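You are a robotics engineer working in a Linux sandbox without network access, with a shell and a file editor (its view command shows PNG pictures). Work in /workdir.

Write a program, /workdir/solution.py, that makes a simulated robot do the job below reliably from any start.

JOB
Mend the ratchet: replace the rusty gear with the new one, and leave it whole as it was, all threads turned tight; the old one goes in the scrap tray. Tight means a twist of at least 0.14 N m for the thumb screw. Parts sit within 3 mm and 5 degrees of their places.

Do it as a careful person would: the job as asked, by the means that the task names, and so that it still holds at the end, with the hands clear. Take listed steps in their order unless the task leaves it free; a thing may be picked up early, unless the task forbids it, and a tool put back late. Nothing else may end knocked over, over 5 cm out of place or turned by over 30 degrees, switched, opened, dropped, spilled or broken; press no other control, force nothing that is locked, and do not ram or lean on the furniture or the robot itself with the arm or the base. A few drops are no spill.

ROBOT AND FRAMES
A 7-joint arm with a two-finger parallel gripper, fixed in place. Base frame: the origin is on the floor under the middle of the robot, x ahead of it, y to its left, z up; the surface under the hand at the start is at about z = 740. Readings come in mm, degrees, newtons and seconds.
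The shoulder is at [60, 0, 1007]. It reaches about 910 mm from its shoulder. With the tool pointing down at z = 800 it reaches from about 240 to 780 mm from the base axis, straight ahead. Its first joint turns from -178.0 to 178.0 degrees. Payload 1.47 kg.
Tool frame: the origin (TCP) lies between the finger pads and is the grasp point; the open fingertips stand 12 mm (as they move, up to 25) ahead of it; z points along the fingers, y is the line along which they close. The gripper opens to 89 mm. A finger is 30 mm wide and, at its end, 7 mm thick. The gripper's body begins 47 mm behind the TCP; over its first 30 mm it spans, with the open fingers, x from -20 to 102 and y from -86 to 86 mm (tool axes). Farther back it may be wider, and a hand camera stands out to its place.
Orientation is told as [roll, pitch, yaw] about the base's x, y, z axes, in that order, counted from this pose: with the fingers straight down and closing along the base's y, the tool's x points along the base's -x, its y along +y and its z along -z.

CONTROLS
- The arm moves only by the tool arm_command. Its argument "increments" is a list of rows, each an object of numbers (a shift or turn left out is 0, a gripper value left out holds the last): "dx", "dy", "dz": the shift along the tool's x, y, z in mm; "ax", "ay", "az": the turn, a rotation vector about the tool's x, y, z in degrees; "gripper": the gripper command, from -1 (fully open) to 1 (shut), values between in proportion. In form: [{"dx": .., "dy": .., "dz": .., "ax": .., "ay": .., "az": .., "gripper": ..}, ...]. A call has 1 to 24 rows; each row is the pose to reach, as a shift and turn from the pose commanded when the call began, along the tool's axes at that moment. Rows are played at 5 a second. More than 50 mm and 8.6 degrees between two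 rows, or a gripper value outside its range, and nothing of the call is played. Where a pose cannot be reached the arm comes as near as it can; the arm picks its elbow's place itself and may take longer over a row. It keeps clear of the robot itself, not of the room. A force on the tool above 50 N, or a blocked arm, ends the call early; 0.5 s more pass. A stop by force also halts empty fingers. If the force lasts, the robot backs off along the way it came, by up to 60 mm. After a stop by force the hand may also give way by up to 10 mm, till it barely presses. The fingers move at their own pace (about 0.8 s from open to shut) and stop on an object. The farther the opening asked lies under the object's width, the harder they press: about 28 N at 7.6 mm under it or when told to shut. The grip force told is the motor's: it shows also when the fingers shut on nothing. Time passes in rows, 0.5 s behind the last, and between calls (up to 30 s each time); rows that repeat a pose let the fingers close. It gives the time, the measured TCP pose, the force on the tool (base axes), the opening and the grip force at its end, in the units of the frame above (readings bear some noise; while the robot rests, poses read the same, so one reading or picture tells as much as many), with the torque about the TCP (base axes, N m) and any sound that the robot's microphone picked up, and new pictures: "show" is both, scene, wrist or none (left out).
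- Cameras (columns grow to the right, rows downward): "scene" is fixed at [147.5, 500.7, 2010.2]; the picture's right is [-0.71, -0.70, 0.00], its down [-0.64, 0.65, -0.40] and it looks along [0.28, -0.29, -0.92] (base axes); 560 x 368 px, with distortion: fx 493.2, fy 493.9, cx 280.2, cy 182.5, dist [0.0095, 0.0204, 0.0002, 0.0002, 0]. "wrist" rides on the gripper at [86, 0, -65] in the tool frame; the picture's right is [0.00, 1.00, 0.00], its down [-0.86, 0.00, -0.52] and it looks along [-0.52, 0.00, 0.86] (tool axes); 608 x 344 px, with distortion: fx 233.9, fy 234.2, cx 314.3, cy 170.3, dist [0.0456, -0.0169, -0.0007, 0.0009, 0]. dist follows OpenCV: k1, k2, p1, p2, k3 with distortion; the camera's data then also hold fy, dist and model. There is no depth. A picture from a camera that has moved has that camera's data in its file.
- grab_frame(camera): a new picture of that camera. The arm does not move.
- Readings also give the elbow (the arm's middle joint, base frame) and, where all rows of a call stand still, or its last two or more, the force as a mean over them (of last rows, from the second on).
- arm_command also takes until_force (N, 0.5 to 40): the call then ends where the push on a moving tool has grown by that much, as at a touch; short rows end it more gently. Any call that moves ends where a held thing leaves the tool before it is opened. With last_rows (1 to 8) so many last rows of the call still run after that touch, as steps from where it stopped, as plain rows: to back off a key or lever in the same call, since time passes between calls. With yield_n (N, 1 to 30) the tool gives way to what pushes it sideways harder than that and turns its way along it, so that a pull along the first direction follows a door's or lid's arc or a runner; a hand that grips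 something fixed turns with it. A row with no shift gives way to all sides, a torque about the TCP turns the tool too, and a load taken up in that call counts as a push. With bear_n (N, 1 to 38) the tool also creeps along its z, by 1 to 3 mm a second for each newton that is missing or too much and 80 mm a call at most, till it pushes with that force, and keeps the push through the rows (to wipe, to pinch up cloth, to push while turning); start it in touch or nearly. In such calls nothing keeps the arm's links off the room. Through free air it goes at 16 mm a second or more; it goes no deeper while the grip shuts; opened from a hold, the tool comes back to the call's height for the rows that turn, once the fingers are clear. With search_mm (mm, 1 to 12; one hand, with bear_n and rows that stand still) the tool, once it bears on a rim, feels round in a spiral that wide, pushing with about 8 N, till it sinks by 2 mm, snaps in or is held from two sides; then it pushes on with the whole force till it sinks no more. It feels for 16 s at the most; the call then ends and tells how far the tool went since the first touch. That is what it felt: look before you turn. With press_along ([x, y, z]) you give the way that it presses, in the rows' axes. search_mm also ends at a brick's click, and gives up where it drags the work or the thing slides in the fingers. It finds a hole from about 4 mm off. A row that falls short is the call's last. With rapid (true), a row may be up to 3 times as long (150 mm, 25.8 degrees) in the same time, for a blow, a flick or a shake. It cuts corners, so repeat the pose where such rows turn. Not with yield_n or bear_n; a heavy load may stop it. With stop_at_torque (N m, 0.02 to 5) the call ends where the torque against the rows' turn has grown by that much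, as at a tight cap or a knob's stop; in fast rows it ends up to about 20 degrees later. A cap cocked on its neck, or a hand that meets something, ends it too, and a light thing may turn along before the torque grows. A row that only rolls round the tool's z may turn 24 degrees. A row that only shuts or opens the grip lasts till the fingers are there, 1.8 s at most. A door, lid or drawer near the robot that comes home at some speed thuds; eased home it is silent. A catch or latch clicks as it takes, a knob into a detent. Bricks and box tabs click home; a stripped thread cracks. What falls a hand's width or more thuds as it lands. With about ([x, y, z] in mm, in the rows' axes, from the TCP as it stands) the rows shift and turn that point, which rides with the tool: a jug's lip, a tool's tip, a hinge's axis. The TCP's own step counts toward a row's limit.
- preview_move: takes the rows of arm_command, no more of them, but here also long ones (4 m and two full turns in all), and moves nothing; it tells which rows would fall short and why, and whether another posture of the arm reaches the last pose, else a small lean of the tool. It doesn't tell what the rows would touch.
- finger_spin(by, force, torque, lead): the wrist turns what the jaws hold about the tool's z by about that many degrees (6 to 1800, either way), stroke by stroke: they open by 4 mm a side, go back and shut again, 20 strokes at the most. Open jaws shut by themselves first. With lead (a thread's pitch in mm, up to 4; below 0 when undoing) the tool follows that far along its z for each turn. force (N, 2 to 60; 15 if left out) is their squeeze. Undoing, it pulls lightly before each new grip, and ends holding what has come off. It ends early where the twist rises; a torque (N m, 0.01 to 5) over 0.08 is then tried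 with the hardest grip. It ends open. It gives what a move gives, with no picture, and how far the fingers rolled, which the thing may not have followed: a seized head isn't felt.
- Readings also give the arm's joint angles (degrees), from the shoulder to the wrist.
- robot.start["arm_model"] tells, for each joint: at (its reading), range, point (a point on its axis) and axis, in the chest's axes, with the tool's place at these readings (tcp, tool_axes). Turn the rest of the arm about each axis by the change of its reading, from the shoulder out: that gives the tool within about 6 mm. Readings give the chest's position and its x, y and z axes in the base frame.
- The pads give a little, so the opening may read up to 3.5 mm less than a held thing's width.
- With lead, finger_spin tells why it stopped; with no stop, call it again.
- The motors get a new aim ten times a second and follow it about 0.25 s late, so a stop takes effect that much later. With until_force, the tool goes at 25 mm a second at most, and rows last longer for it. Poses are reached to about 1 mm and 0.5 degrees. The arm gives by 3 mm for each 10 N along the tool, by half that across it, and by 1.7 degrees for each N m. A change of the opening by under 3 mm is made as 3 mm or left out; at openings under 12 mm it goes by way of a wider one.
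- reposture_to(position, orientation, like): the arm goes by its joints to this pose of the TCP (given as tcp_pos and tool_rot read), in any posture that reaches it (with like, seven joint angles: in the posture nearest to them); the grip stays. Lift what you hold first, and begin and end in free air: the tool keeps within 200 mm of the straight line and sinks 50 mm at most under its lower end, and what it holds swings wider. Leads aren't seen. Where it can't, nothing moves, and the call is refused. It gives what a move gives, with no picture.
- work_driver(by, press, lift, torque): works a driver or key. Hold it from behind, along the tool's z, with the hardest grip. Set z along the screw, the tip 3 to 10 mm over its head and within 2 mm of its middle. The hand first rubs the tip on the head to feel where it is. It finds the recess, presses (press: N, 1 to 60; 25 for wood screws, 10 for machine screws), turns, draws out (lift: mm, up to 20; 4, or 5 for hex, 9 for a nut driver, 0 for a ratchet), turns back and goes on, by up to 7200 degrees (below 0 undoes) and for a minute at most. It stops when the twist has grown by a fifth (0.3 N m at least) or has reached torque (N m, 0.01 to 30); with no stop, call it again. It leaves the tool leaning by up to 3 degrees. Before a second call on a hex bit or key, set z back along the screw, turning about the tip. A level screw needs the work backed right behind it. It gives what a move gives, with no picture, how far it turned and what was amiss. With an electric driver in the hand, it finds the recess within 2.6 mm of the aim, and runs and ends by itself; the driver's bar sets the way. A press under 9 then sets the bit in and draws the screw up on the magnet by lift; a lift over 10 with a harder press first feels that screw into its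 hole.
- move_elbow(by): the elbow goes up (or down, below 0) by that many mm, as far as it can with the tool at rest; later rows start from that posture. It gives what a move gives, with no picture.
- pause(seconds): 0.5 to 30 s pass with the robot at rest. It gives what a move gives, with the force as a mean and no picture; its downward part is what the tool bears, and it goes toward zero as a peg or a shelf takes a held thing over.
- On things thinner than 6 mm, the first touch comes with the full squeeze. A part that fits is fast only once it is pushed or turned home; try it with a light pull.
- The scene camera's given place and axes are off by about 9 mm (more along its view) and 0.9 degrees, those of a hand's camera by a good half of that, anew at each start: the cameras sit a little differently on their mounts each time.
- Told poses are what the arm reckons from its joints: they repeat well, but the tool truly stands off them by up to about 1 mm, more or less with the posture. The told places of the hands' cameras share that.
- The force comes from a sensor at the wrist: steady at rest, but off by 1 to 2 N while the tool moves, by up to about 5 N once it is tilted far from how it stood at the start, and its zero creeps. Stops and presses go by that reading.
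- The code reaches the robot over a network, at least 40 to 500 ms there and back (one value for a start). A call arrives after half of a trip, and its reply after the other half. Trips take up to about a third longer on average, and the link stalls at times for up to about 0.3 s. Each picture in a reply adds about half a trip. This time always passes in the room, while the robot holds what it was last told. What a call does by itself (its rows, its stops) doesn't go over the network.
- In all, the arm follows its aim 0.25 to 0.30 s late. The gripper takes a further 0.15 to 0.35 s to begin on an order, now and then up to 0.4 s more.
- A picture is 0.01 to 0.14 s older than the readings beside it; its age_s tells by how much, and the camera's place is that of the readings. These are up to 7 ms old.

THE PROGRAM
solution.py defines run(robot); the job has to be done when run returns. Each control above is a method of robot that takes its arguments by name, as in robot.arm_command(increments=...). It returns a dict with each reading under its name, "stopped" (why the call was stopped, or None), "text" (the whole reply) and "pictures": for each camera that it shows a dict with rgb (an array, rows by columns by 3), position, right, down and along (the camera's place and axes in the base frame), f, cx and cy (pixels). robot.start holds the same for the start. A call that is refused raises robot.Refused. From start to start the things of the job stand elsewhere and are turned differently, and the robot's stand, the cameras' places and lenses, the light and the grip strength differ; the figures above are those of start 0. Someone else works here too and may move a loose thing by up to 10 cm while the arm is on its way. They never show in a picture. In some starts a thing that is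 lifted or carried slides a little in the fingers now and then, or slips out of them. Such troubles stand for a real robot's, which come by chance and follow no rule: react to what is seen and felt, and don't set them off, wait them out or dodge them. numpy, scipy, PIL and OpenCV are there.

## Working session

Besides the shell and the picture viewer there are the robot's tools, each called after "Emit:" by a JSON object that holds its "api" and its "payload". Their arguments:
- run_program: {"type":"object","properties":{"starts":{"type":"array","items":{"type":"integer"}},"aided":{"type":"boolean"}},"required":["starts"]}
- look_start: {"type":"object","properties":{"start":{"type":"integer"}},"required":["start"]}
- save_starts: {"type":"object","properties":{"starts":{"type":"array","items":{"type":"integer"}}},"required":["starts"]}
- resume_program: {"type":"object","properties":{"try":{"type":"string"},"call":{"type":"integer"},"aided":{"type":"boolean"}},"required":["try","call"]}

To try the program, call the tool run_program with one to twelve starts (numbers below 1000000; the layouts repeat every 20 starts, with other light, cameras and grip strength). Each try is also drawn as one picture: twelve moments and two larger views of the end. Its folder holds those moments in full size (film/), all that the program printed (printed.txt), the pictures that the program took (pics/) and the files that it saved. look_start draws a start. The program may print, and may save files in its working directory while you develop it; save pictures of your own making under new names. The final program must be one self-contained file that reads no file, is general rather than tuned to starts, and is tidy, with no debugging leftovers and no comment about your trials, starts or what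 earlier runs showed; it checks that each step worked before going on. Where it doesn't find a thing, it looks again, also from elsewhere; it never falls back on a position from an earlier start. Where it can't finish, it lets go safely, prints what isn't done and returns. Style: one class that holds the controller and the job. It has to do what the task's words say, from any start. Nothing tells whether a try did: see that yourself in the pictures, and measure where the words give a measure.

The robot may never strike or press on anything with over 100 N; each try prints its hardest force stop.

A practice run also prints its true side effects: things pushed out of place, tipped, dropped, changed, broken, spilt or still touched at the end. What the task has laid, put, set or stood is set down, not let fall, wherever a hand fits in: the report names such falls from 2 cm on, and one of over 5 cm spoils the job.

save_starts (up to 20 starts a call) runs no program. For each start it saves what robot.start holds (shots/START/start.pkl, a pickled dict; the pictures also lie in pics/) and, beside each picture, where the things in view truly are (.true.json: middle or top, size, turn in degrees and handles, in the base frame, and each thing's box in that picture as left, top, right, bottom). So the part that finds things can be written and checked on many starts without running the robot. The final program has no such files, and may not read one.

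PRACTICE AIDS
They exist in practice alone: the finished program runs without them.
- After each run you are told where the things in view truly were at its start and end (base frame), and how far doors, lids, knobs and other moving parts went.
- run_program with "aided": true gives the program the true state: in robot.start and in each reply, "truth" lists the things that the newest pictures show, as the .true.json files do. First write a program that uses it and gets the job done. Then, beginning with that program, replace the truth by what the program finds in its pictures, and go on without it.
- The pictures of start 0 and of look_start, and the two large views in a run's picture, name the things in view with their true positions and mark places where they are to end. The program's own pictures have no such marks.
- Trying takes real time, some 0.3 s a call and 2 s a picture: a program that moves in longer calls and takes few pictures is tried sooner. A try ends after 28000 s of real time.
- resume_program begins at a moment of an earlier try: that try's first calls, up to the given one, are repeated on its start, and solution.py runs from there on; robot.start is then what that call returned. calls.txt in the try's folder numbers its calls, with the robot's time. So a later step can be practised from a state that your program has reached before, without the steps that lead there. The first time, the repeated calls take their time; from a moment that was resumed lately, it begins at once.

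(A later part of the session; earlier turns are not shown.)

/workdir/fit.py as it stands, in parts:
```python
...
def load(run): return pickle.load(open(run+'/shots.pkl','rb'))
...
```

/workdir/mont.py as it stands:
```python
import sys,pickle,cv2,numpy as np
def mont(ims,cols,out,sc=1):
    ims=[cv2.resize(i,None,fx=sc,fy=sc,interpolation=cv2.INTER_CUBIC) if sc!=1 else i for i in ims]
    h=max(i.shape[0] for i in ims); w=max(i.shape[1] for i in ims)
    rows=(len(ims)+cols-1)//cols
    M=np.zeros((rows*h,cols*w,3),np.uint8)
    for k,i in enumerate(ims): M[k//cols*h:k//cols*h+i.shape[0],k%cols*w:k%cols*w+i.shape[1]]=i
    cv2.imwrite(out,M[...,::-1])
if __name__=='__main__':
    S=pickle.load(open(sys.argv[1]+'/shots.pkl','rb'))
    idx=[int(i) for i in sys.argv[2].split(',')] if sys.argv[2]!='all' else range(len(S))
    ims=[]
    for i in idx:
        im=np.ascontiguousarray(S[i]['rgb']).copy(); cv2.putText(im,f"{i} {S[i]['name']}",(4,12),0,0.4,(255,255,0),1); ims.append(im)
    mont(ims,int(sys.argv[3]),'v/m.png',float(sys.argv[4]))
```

```bash
cd /workdir && python3 mont.py runs/008_start13 8,9,10,11,12,13,14,15,16,17,18,19,20,21,22 3 1 && awk '/STATE/{c++} c>=1' runs/008_start13/log.txt | cut -c1-330 | head -75
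```

```text
[28] STATE {'mount': [5.373, 3.57, 3.262, 0.348, 0.234, -0.346], 'bench': 740.6, 'ratchet': [630.728, 91.013, 270.271], 'holder': [515.963, -104.661, 270.247], 'gear': None, 'tray': None, 'cover': None}
    #29 arm_command 2 {} t46.4 [515.3, -135.4, 856.0] [-0.3, -0.3, 90.5] F[-0.1, 0.0, 0.1] T0.0 w0.0/16.5 j-22.6,68.6 (1s)
    #30 arm_command 6 {} t48.3 [632.3, 38.9, 855.4] [0.1, -0.2, 90.3] F[-0.1, 0.1, 0.3] T0.0 w36.0/0.1 j-14.4,88.2 (2s)
    #31 arm_command 2 {} t49.5 [631.3, 38.1, 849.4] [0.1, -0.1, 90.2] F[0.1, -0.2, 0.0] T0.01 w36.0/0.0 j-14.3,88.0 (1s)
    #32 arm_command 2 {} t50.6 [630.9, 38.8, 823.2] [0.1, -0.1, 90.2] F[0.1, 0.1, 0.1] T0.0 w36.0/0.0 j-13.9,87.6 (1s)
    #34 finger_spin 0 {'by': -1800, 'force': 15, 'lead': -1.0} t116.8 [630.8, 39.0, 826.7] [-0.5, -0.8, 10.3] F[0.0, 0.0, -0.1] T-0.01 w31.6/0.0 j35.2,-170.4 (72s) mean force: [-0.01, 0.04, -0.14] fingers rolled: -1000.0 strokes: 6
    #35 finger_spin 0 {'by': -1800, 'force': 15, 'lead': -1.0} t190.0 [630.8, 38.8, 830.6] [0.1, -0.8, 10.6] F[0.1, 0.0, 0.2] T0.0 w31.6/0.2 j35.1,-171.6 (94s) mean force: [0.14, -0.07, 0.22] fingers rolled: -900.0 strokes: 6
    #36 finger_spin 0 {'by': -1800, 'force': 15, 'lead': -1.0} t221.1 [630.0, 39.3, 836.2] [0.1, -0.5, 10.8] F[0.1, 0.0, -0.1] T-0.01 w20.8/21.7 j35.5,-172.1 (73s) fingers rolled: -360.0 strokes: 3 stopped: it has come off its thread and is still held
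[37] TRUTH thumb screw [([630.0, 132.0, 791.0], -90.0, 0), ([630.0, 39.0, 802.0], 8.0, 1)]
[37] TRUTH cover plate [([630.0, 83.0, 785.0], -90.0, 0)]
[37] TRUTH ratchet body [([630.0, -83.0, 765.0], -90.0, 0)]
    #38 arm_command 4 {} t222.9 [629.7, 38.6, 876.0] [0.2, -0.2, 10.8] F[-0.3, 0.0, -0.3] T-0.01 w20.8/21.7 j37.2,-173.8 (5s)
    #40 arm_command 20 {} t227.9 [567.1, -56.8, 875.8] [0.0, 0.0, -144.8] F[0.0, 0.0, -0.2] T0.0 w20.8/22.3 j12.4,-38.9 (10s)
    #41 arm_command 16 {} t231.9 [515.8, -135.1, 876.6] [0.0, 0.0, 90.1] F[-0.1, 0.0, -0.3] T0.0 w20.8/21.9 j-3.3,73.0 (8s)
    #43 arm_command 3 {} t233.4 [515.5, -134.6, 817.6] [0.0, 0.0, 90.2] F[0.0, -0.4, -0.4] T0.0 w20.8/22.5 j-3.3,72.4 (3s)
    #44 arm_command 2 {} t234.6 [515.7, -134.7, 817.5] [0.0, 0.0, 90.2] F[0.0, -0.4, -0.3] T0.0 w20.8/22.0 j-3.3,72.4 (3s)
[45] TRUTH thumb screw [([630.0, 132.0, 791.0], -90.0, 0), ([516.0, -135.0, 783.0], 87.0, 0)]
    #46 arm_command 12 {'until_force': 4} t237.5 [516.7, -134.8, 802.2] [0.0, 0.0, 90.2] F[-0.1, 0.1, 0.5] T0.01 w20.8/21.8 j-3.3,72.3 (6s) stopped in row 10: the force on the tool changed by as much as was asked; the commanded pose now lies on the row's line, as far along as the tool got
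[47] TRUTH thumb screw [([630.0, 132.0, 791.0], -90.0, 0), ([516.0, -135.0, 768.0], 87.0, 0)]
    #48 arm_command 1 {} t239.1 [516.6, -134.8, 802.2] [0.0, 0.0, 90.2] F[-0.1, 0.1, 0.3] T0.0 w35.6/0.0 j-3.3,72.3 (3s) mean force: [-0.08, 0.09, 0.22]
    #49 arm_command 2 {} t240.2 [516.0, -133.9, 855.6] [-0.1, 0.0, 90.2] F[-0.3, 0.2, 0.0] T0.0 w35.6/0.2 j-3.7,72.8 (2s)
[50] TRUTH thumb screw [([630.0, 132.0, 791.0], -90.0, 0), ([516.0, -135.0, 768.0], 87.0, 0)]
    #51 arm_command 9 {} t243.1 [631.2, 131.7, 854.5] [0.1, 0.0, 90.1] F[0.3, 0.0, 0.2] T0.0 w35.6/0.0 j4.6,104.7 (4s)
    #52 arm_command 2 {} t244.2 [630.3, 133.3, 849.1] [0.0, -0.1, 90.2] F[-0.1, 0.1, 0.2] T0.0 w35.6/0.1 j4.6,104.7 (2s)
    #53 arm_command 2 {} t245.3 [629.9, 133.2, 823.1] [0.0, -0.1, 90.2] F[-0.3, 0.2, 0.1] T0.0 w35.6/0.1 j4.3,104.8 (2s)
    #54 arm_command 2 {} t246.4 [631.2, 133.3, 823.4] [0.0, -0.1, 90.2] F[-0.1, 0.1, 0.0] T0.0 w35.6/0.0 j4.3,104.7 (2s)
    #55 arm_command 2 {} t247.5 [631.2, 133.3, 823.4] [0.0, -0.1, 90.2] F[-0.2, 0.0, 0.2] T0.0 w35.6/0.0 j4.3,104.7 (2s)
    #56 arm_command 2 {} t248.6 [630.1, 133.3, 823.0] [0.0, 0.4, 90.2] F[0.0, 0.2, 0.0] T0.0 w35.6/0.2 j4.1,105.2 (2s)
    #58 finger_spin 0 {'by': -1800, 'force': 15, 'lead': -1.0} t315.0 [629.8, 132.7, 826.8] [-0.9, -0.1, 20.2] F[-0.2, 0.3, 0.2] T0.0 w31.6/0.1 j42.8,-166.8 (166s) mean force: [-0.07, 0.17, 0.21] fingers rolled: -1010.0 strokes: 6
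    #59 finger_spin 0 {'by': -1800, 'force': 15, 'lead': -1.0} t387.9 [630.1, 132.8, 830.8] [-0.5, -0.2, 20.6] F[-0.3, 0.0, 0.4] T0.0 w31.6/0.1 j39.4,-169.5 (81s) mean force: [-0.21, -0.04, 0.27] fingers rolled: -900.0 strokes: 6
    #60 finger_spin 0 {'by': -1800, 'force': 15, 'lead': -1.0} t418.7 [630.7, 133.0, 837.0] [-0.7, -0.3, 20.8] F[-0.4, 0.1, 0.0] T0.0 w20.8/21.3 j39.1,-170.1 (29s) fingers rolled: -360.0 strokes: 3 stopped: it has come off its thread and is still held
[61] TRUTH thumb screw [([630.0, 132.0, 802.0], 18.0, 1), ([516.0, -135.0, 768.0], 87.0, 0)]
[61] TRUTH cover plate [([630.0, 83.0, 785.0], -90.0, 0)]
[61] TRUTH ratchet body [([630.0, -83.0, 765.0], -90.0, 0)]
    #62 arm_command 4 {} t420.5 [630.6, 133.0, 875.4] [-0.1, -0.1, 20.8] F[-0.3, 0.1, 0.1] T0.0 w20.8/21.4 j41.1,-172.1 (2s)
    #64 arm_command 20 {} t425.5 [568.7, 20.3, 875.8] [-0.1, 0.1, -136.3] F[-0.2, 0.0, 0.2] T0.0 w20.8/22.0 j16.4,-37.9 (4s)
    #65 arm_command 17 {} t429.6 [515.4, -74.8, 874.6] [-0.1, -0.1, 90.6] F[-0.2, 0.2, -0.1] T0.0 w20.8/21.4 j0.4,79.9 (3s)
    #67 arm_command 3 {} t431.2 [516.5, -75.0, 817.7] [-0.1, -0.2, 90.6] F[-0.3, -0.1, 0.3] T0.0 w20.8/22.1 j0.2,79.8 (1s)
    #68 arm_command 2 {} t432.3 [516.5, -75.0, 817.9] [-0.1, -0.2, 90.6] F[-0.3, -0.2, 0.3] T0.01 w20.8/21.9 j0.2,79.8 (1s)
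    #69 arm_command 2 {} t433.4 [515.4, -73.9, 817.7] [-0.1, 0.3, 90.1] F[-0.4, 0.0, 0.1] T0.0 w20.8/22.2 j0.0,81.2 (1s)
    #70 arm_command 2 {} t434.6 [515.5, -74.8, 817.1] [0.2, 0.1, 90.4] F[-0.1, 0.0, 0.0] T0.01 w20.8/22.0 j0.1,80.5 (1s)
[71] TRUTH thumb screw [([515.0, -75.0, 783.0], 88.0, 1), ([516.0, -135.0, 768.0], 87.0, 0)]
    #72 arm_command 12 {'until_force': 4} t437.5 [516.0, -74.9, 802.2] [0.2, 0.1, 90.4] F[-0.1, -0.1, 1.0] T0.0 w20.8/22.1 j0.0,80.5 (3s) stopped in row 10: the force on the tool changed by as much as was asked; the commanded pose now lies on the row's line, as far along as the tool got
[73] TRUTH thumb screw [([515.0, -75.0, 768.0], 88.0, 0), ([516.0, -135.0, 768.0], 87.0, 0)]
    #74 arm_command 1 {} t439.0 [516.0, -74.9, 802.2] [0.2, 0.1, 90.4] F[0.0, -0.1, 0.6] T0.01 w35.6/0.1 j0.0,80.5 (1s) mean force: [-0.07, -0.12, 0.62]
    #75 arm_command 2 {} t440.1 [515.0, -74.5, 855.3] [0.1, 0.1, 90.4] F[-0.2, -0.1, 0.4] T0.0 w35.6/0.0 j-0.2,80.4 (1s)
[76] TRUTH thumb screw [([515.0, -75.0, 768.0], 88.0, 0), ([516.0, -135.0, 768.0], 87.0, 0)]
[76] STATE {'mount': [5.373, 3.57, 3.262, 0.348, 0.234, -0.346], 'bench': 740.6, 'ratchet': [630.728, 91.013, 270.271], 'holder': [515.963, -104.661, 270.247], 'gear': None, 'tray': None, 'cover': None}
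    #77 arm_command 8 {} t442.8 [631.0, 116.3, 856.6] [-0.3, 0.0, 90.3] F[-0.4, 0.2, 0.4] T0.0 w88.8/0.1 j5.6,103.4 (2s)
    #79 arm_command 2 {} t444.3 [630.0, 150.6, 856.2] [-0.3, 0.0, 90.3] F[-0.2, 0.2, 0.4] T0.0 w88.4/0.0 j6.1,106.9 (1s)
    #81 arm_command 2 {} t445.7 [630.7, 91.0, 855.3] [0.2, -0.1, 90.3] F[-0.4, 0.3, 0.7] T0.0 w55.6/0.0 j4.7,100.2 (1s)
    #82 arm_command 2 {} t446.8 [630.3, 91.1, 845.8] [0.2, 0.0, 90.3] F[-0.1, 0.1, 0.5] T0.01 w55.6/0.1 j4.5,100.4 (2s)
    #83 arm_command 3 {} t448.1 [631.6, 91.3, 809.3] [0.2, 0.0, 90.3] F[-0.3, 0.0, 0.7] T0.0 w55.6/0.1 j4.1,100.6 (2s)
    #84 arm_command 2 {} t449.3 [630.3, 91.2, 809.5] [0.2, -0.1, 90.3] F[-0.1, -0.1, 0.4] T0.0 w55.6/0.1 j4.1,100.6 (1s)
    #85 arm_command 2 {} t450.4 [630.6, 91.0, 810.2] [-0.3, 0.0, 90.3] F[0.0, 0.0, 0.4] T0.0 w55.6/0.0 j4.1,100.7 (1s)
    #86 arm_command 2 {} t451.5 [630.6, 91.0, 810.1] [-0.3, 0.0, 90.3] F[0.1, -0.1, 0.5] T0.01 w55.6/0.0 j4.1,100.7 (1s)
    #88 arm_command 1 {} t453.1 [630.9, 91.0, 810.1] [-0.1, -0.1, 90.3] F[-0.5, 0.2, 2.3] T0.03 w40.0/22.1 j4.1,100.6 (2s) mean force: [-0.23, 0.01, 1.23]
[89] TRUTH cover plate [([630.0, 83.0, 785.0], -90.0, 0)]
[89] TRUTH ratchet body [([630.0, -83.0, 765.0], -90.0, 0)]
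[89] TRUTH rusty gear [([630.0, 90.0, 786.0], -90.0, 0)]
    #90 arm_command 6 {'until_force': 10} t455.3 [630.9, 90.9, 825.2] [-0.1, -0.1, 90.3] F[-0.1, 0.0, -1.6] T0.0 w40.0/22.1 j4.1,100.4 (3s)
[91] TRUTH cover plate [([630.0, 82.0, 801.0], -90.0, 0)]
[91] TRUTH ratchet body [([630.0, -83.0, 765.0], -90.0, 0)]
[91] TRUTH rusty gear [([630.0, 90.0, 786.0], -90.0, 0)]
    #92 arm_command 6 {} t457.5 [630.8, 90.9, 865.1] [0.0, -0.1, 90.3] F[-0.4, -0.2, -1.3] T0.0 w40.0/22.0 j4.0,100.1 (2s)
[93] TRUTH cover plate [([630.0, 82.0, 840.0], -90.0, 0)]
[93] TRUTH ratchet body [([630.0, -83.0, 765.0], -90.0, 0)]
[93] TRUTH rusty gear [([630.0, 90.0, 786.0], -90.0, 0)]
    #94 arm_command 11 {} t460.6 [441.3, -99.8, 865.6] [0.3, 0.0, 90.3] F[-0.2, -0.1, -1.3] T0.01 w40.0/21.5 j-6.0,75.7 (3s)
    #96 arm_command 5 {} t462.6 [441.6, -99.4, 781.1] [0.0, -0.1, 90.4] F[-0.2, -0.2, -1.0] T0.0 w40.0/21.9 j-5.8,73.8 (2s)
    #97 arm_command 8 {'until_force': 4} t464.7 [441.6, -99.5, 772.9] [0.0, -0.1, 90.4] F[-0.2, 0.0, -1.5] T0.0 w40.0/21.9 j-5.7,73.6 (2s) stopped in row 7: the force on the tool changed by as much as was asked; the commanded pose now lies on the row's line, as far along as the tool got
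[98] TRUTH cover plate [([441.0, -107.0, 748.0], -90.0, 0)]
    #99 arm_command 1 {} t466.3 [442.0, -99.6, 772.7] [0.0, -0.1, 90.4] F[-0.2, 0.1, 0.5] T0.0 w56.4/0.0 j-5.7,73.6 (2s) mean force: [-0.26, 0.1, 0.02]
    #100 arm_command 3 {} t467.6 [441.2, -99.6, 855.4] [0.0, 0.0, 90.3] F[-0.3, 0.1, 0.2] T0.0 w56.4/0.1 j-6.3,75.5 (1s)
    #101 arm_command 3 {} t469.0 [441.6, -39.5, 855.7] [0.0, 0.2, 90.2] F[0.0, 0.1, 0.6] T0.0 w88.4/0.1 j-1.4,84.3 (1s)
```

View /workdir/v/m.png

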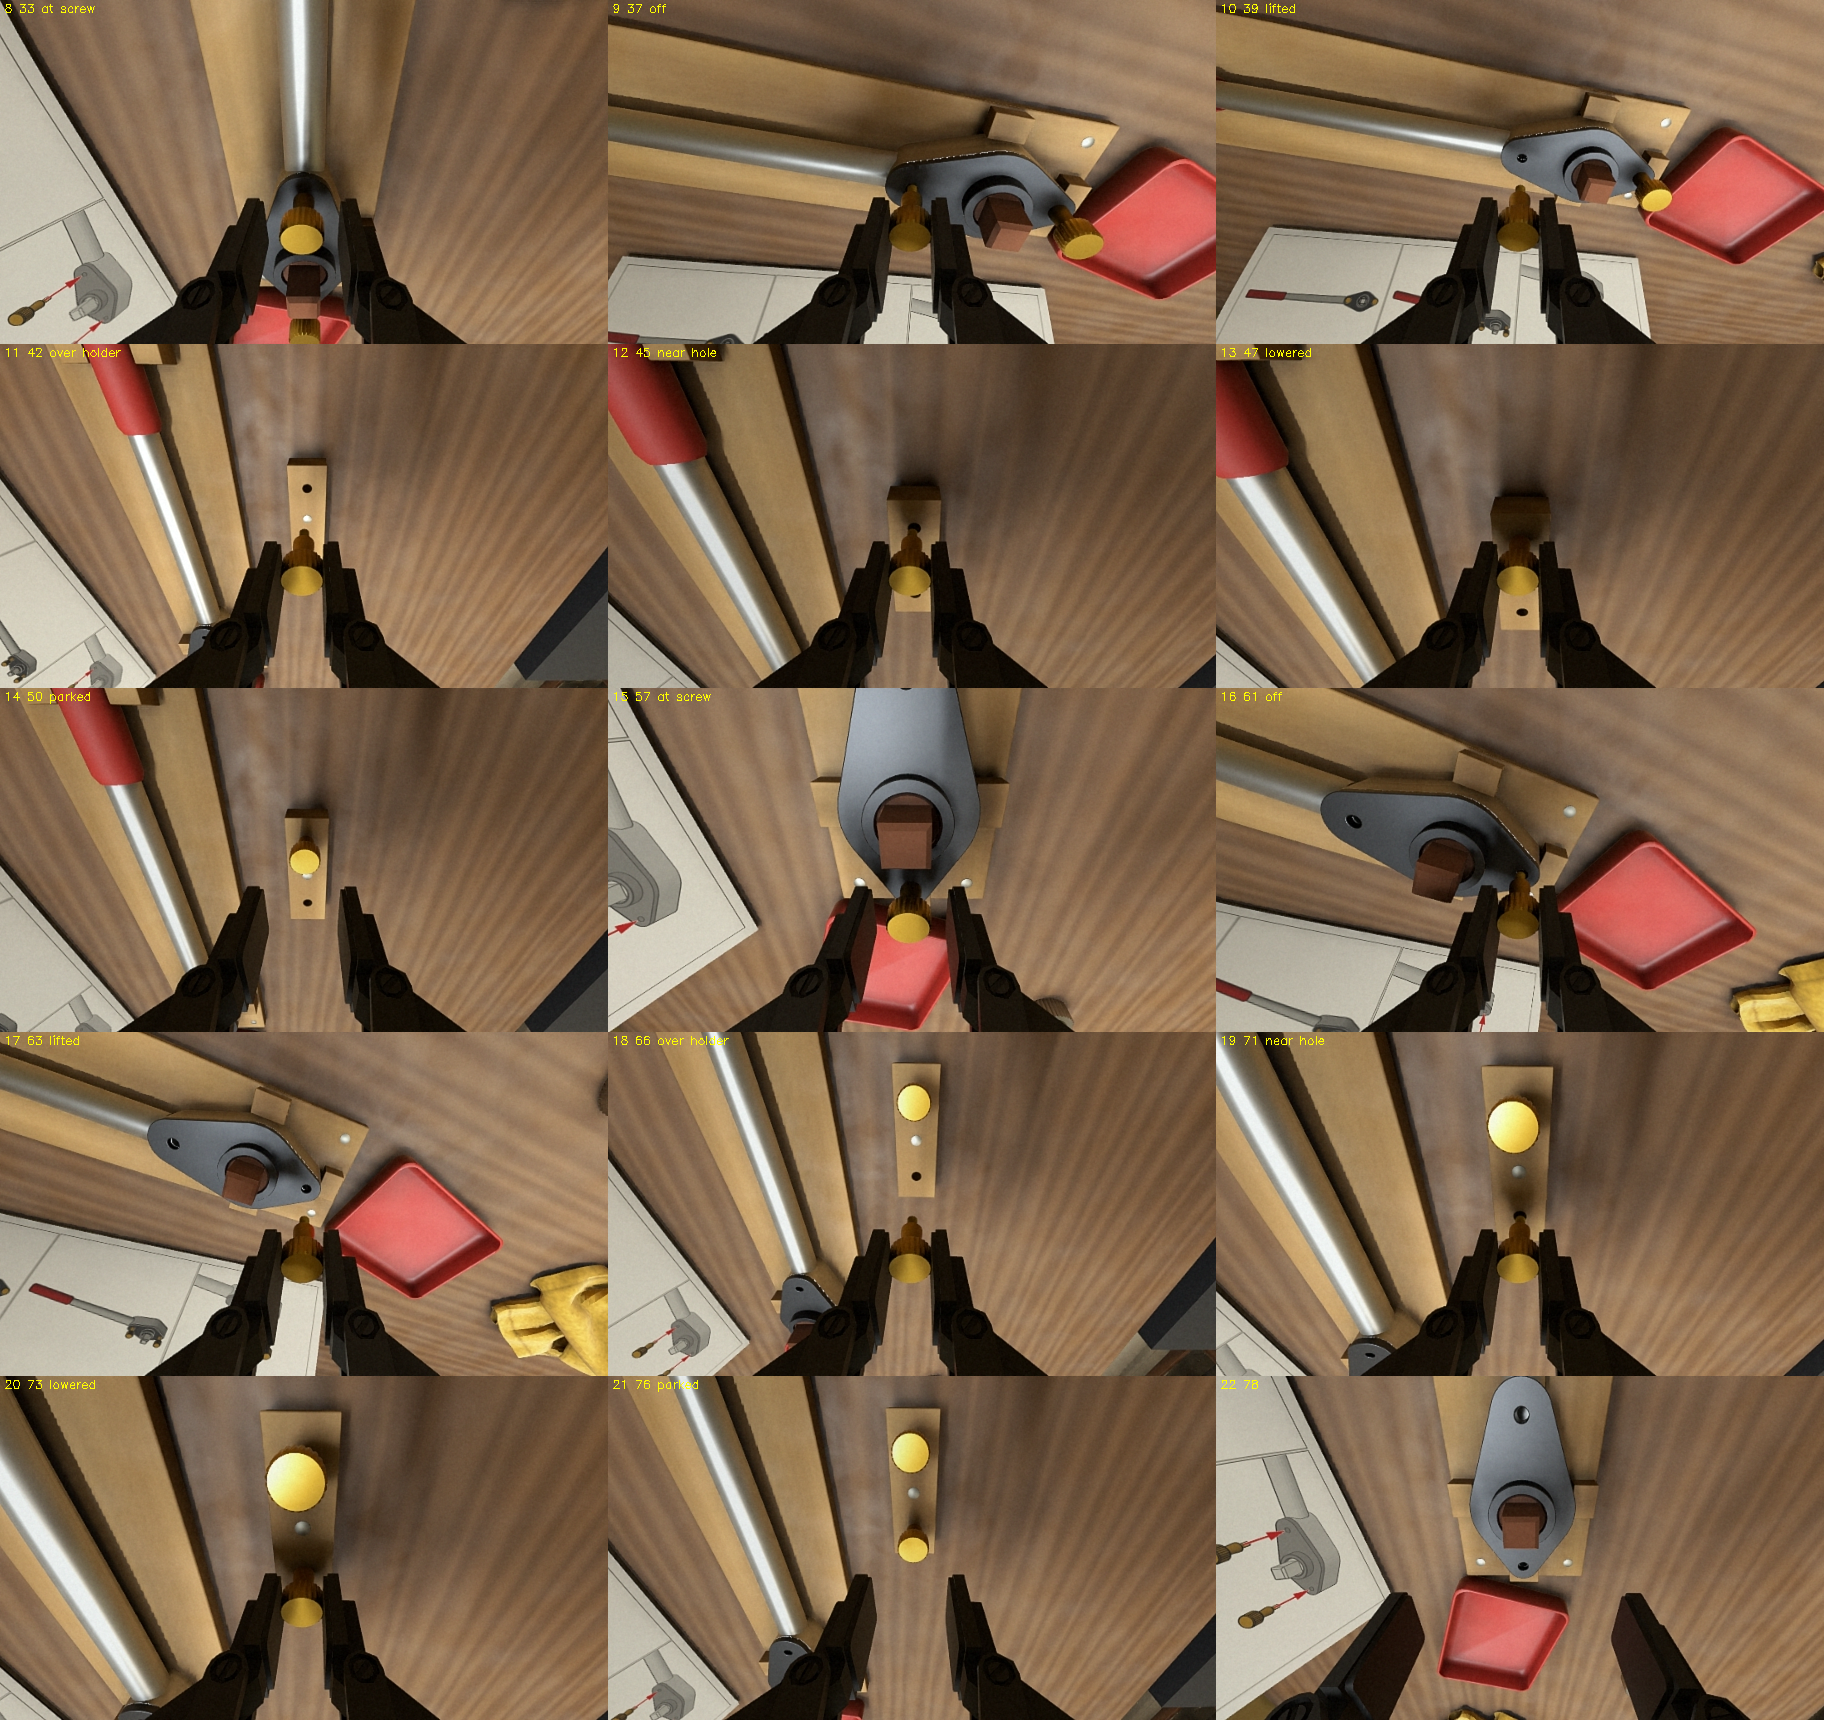

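```bash
cd /workdir && python3 mont.py runs/008_start13 24,25,26,27,28,29,30,31,32,33,34,35,36,37,38,39,40,41 3 1 && awk '/#101 /{c++} c>=1' runs/008_start13/log.txt | cut -c1-230 | grep -v "^    #.*{} " 
```

```text
[102] TRUTH cover plate [([441.0, -107.0, 747.0], -90.0, 0)]
[116] TRUTH rusty gear [([630.0, 90.0, 786.0], -90.0, 0)]
[116] TRUTH ratchet body [([630.0, -83.0, 765.0], -90.0, 0)]
    #117 arm_command 8 {'until_force': 10} t490.2 [630.9, 90.9, 845.7] [0.2, -0.1, 90.4] F[-0.1, 0.1, -2.9] T0.0 w18.8/22.0 j4.6,100.3 (3s)
[118] TRUTH rusty gear [([630.0, 90.0, 809.0], -90.0, 1)]
[118] TRUTH ratchet body [([630.0, -83.0, 765.0], -90.0, 0)]
    #123 arm_command 9 {'until_force': 4} t499.2 [482.0, -219.5, 803.5] [-0.2, -0.1, 90.1] F[-0.5, 0.1, -1.8] T0.0 w18.8/21.8 j-8.9,59.3 (2s) stopped in row 8: the force on the tool changed by as much as was asked; the commanded p
[124] TRUTH rusty gear [([481.0, -220.0, 768.0], -90.0, 0)]
[143] STATE {'mount': [5.373, 3.57, 3.262, 0.348, 0.234, -0.346], 'bench': 740.6, 'ratchet': [630.728, 91.013, 270.271], 'holder': [515.963, -104.661, 270.247], 'gear': None, 'tray': None, 'cover': None}
```

View /workdir/v/m.png

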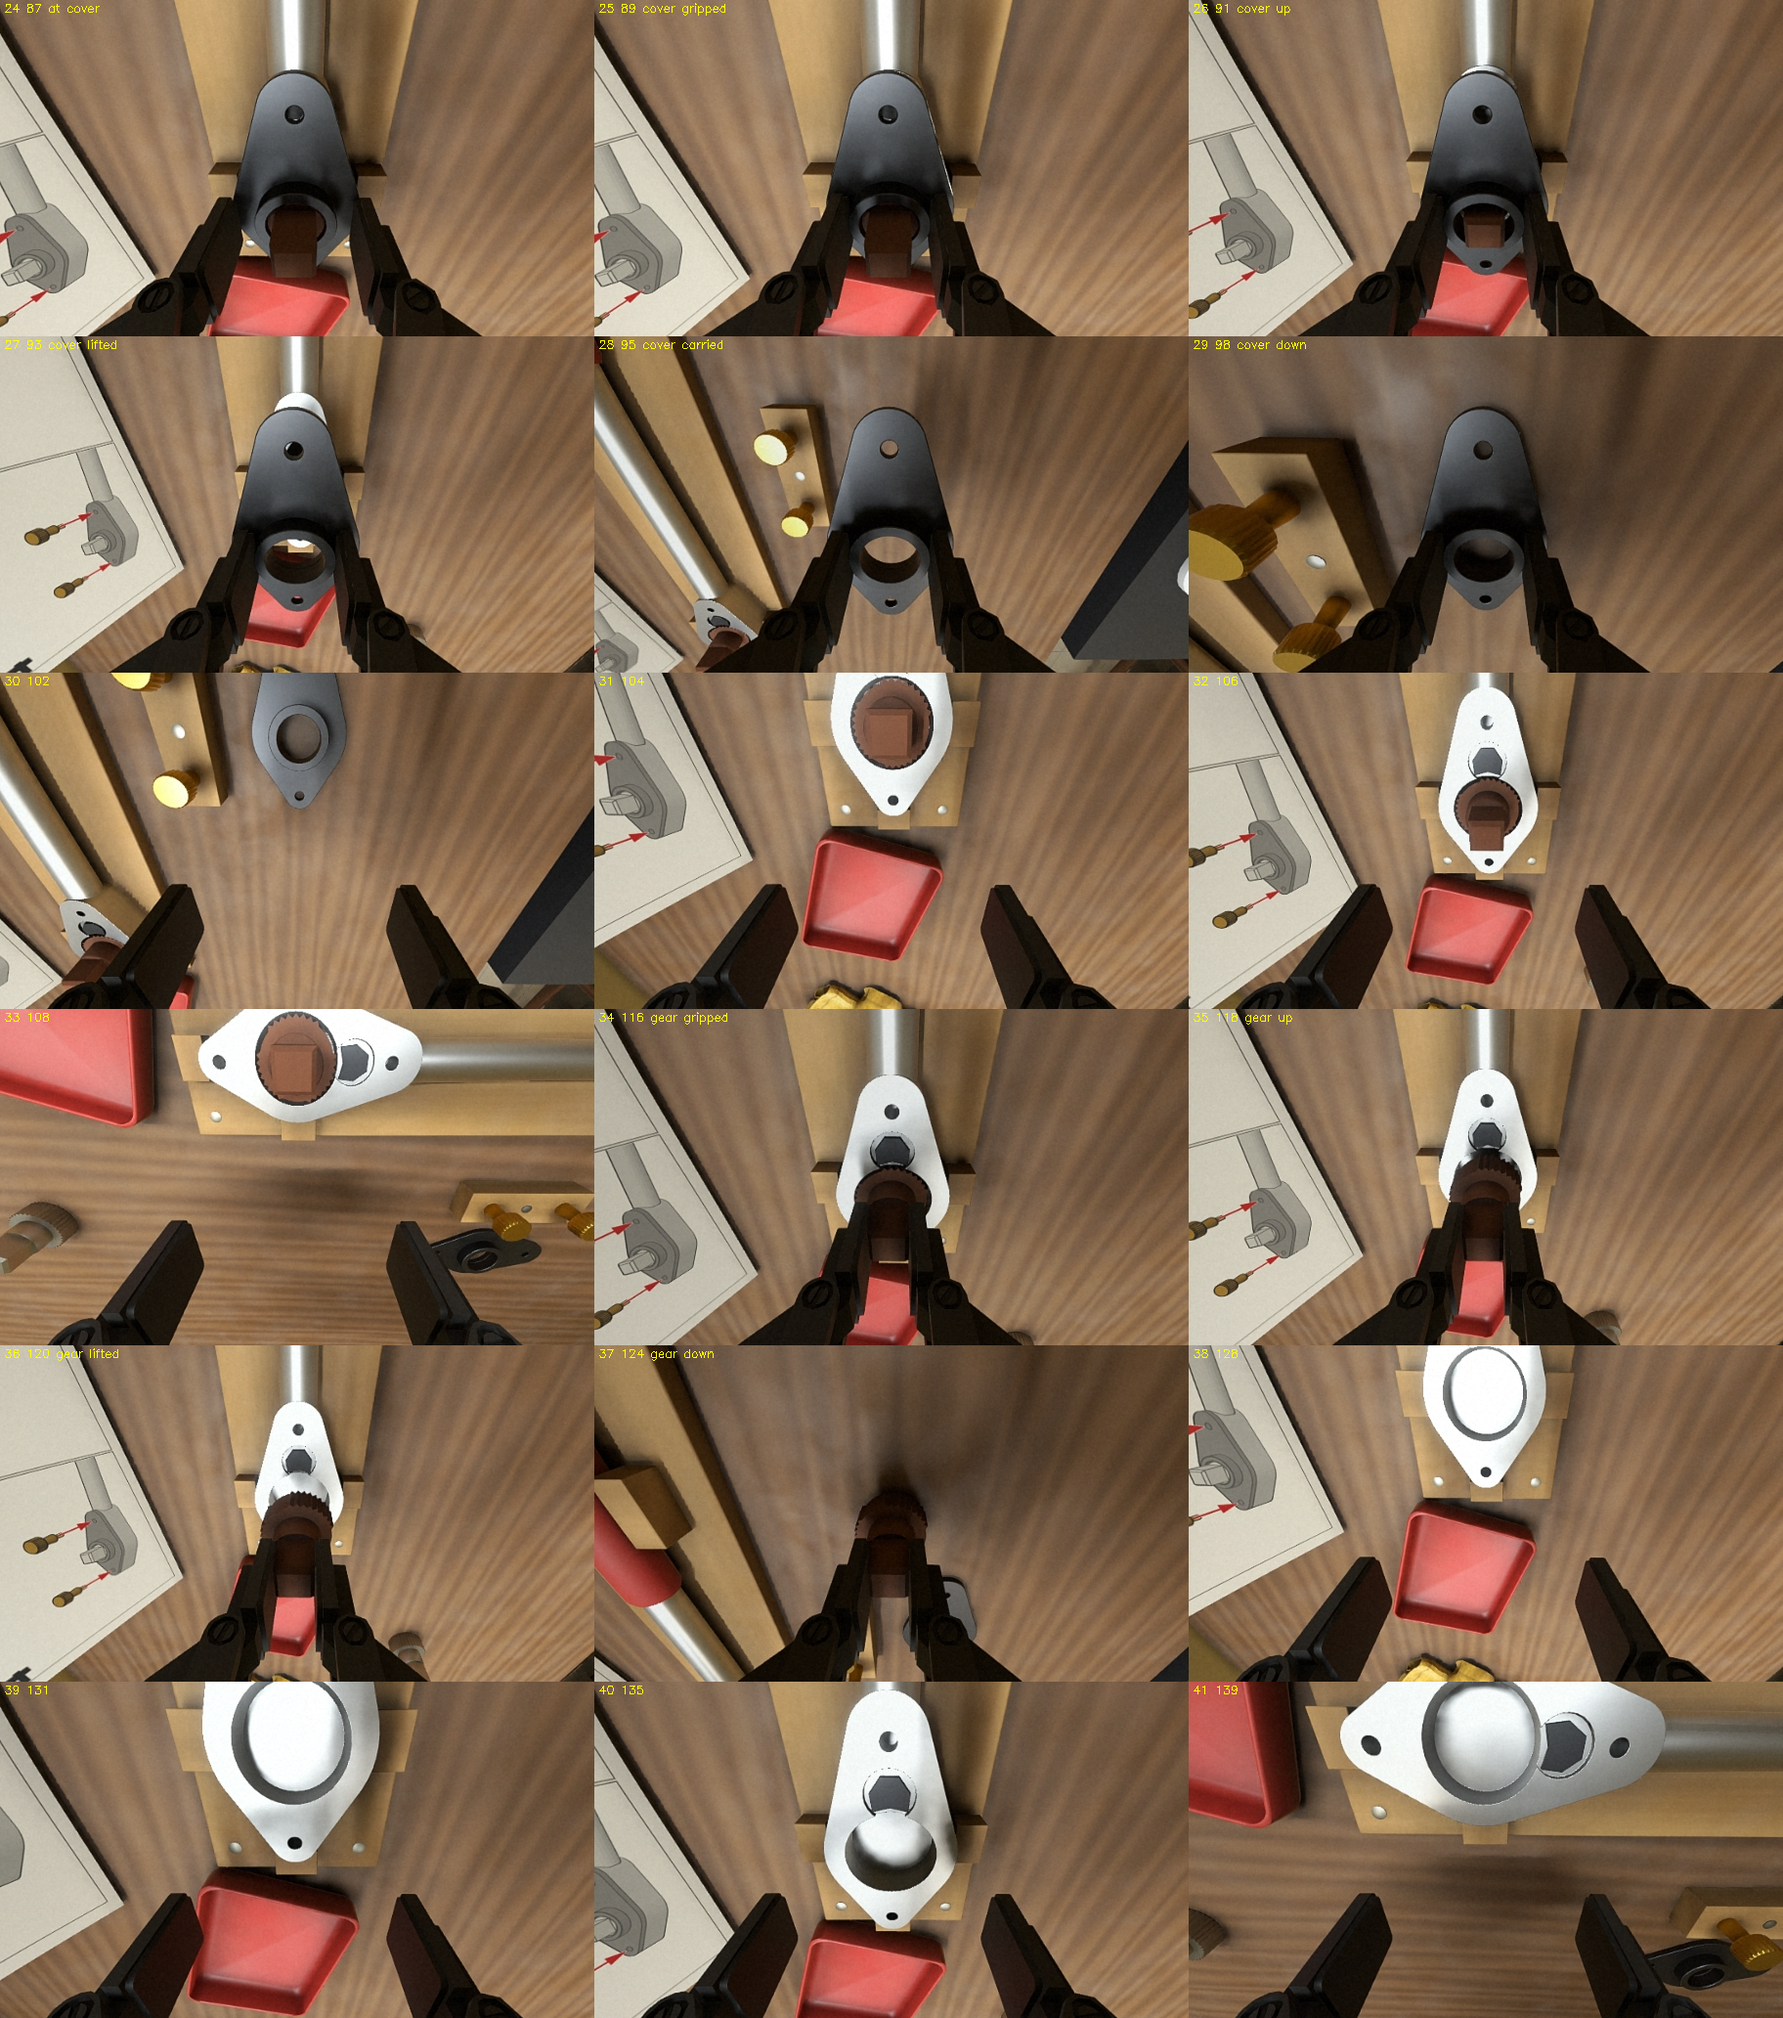

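```bash
cd /workdir && cat > t5.py <<'EOF'
from p1_head import *
from mont import mont
import pickle
ims=[]
for r in ('runs/008_start13','runs/008_start2','runs/008_start3'):
    S=pickle.load(open(r+'/shots.pkl','rb'))
    for i in (10,17,18,36,37):
        im=S[i]['rgb'][140:270,255:360].astype(float); im=(255*(im/255)**0.6).astype(np.uint8)
        ims.append(cv2.resize(im,None,fx=3.5,fy=3.5,interpolation=cv2.INTER_CUBIC))
mont(ims,5,'v/m.png')
EOF
python3 t5.py; nproc
```

```text
2
```

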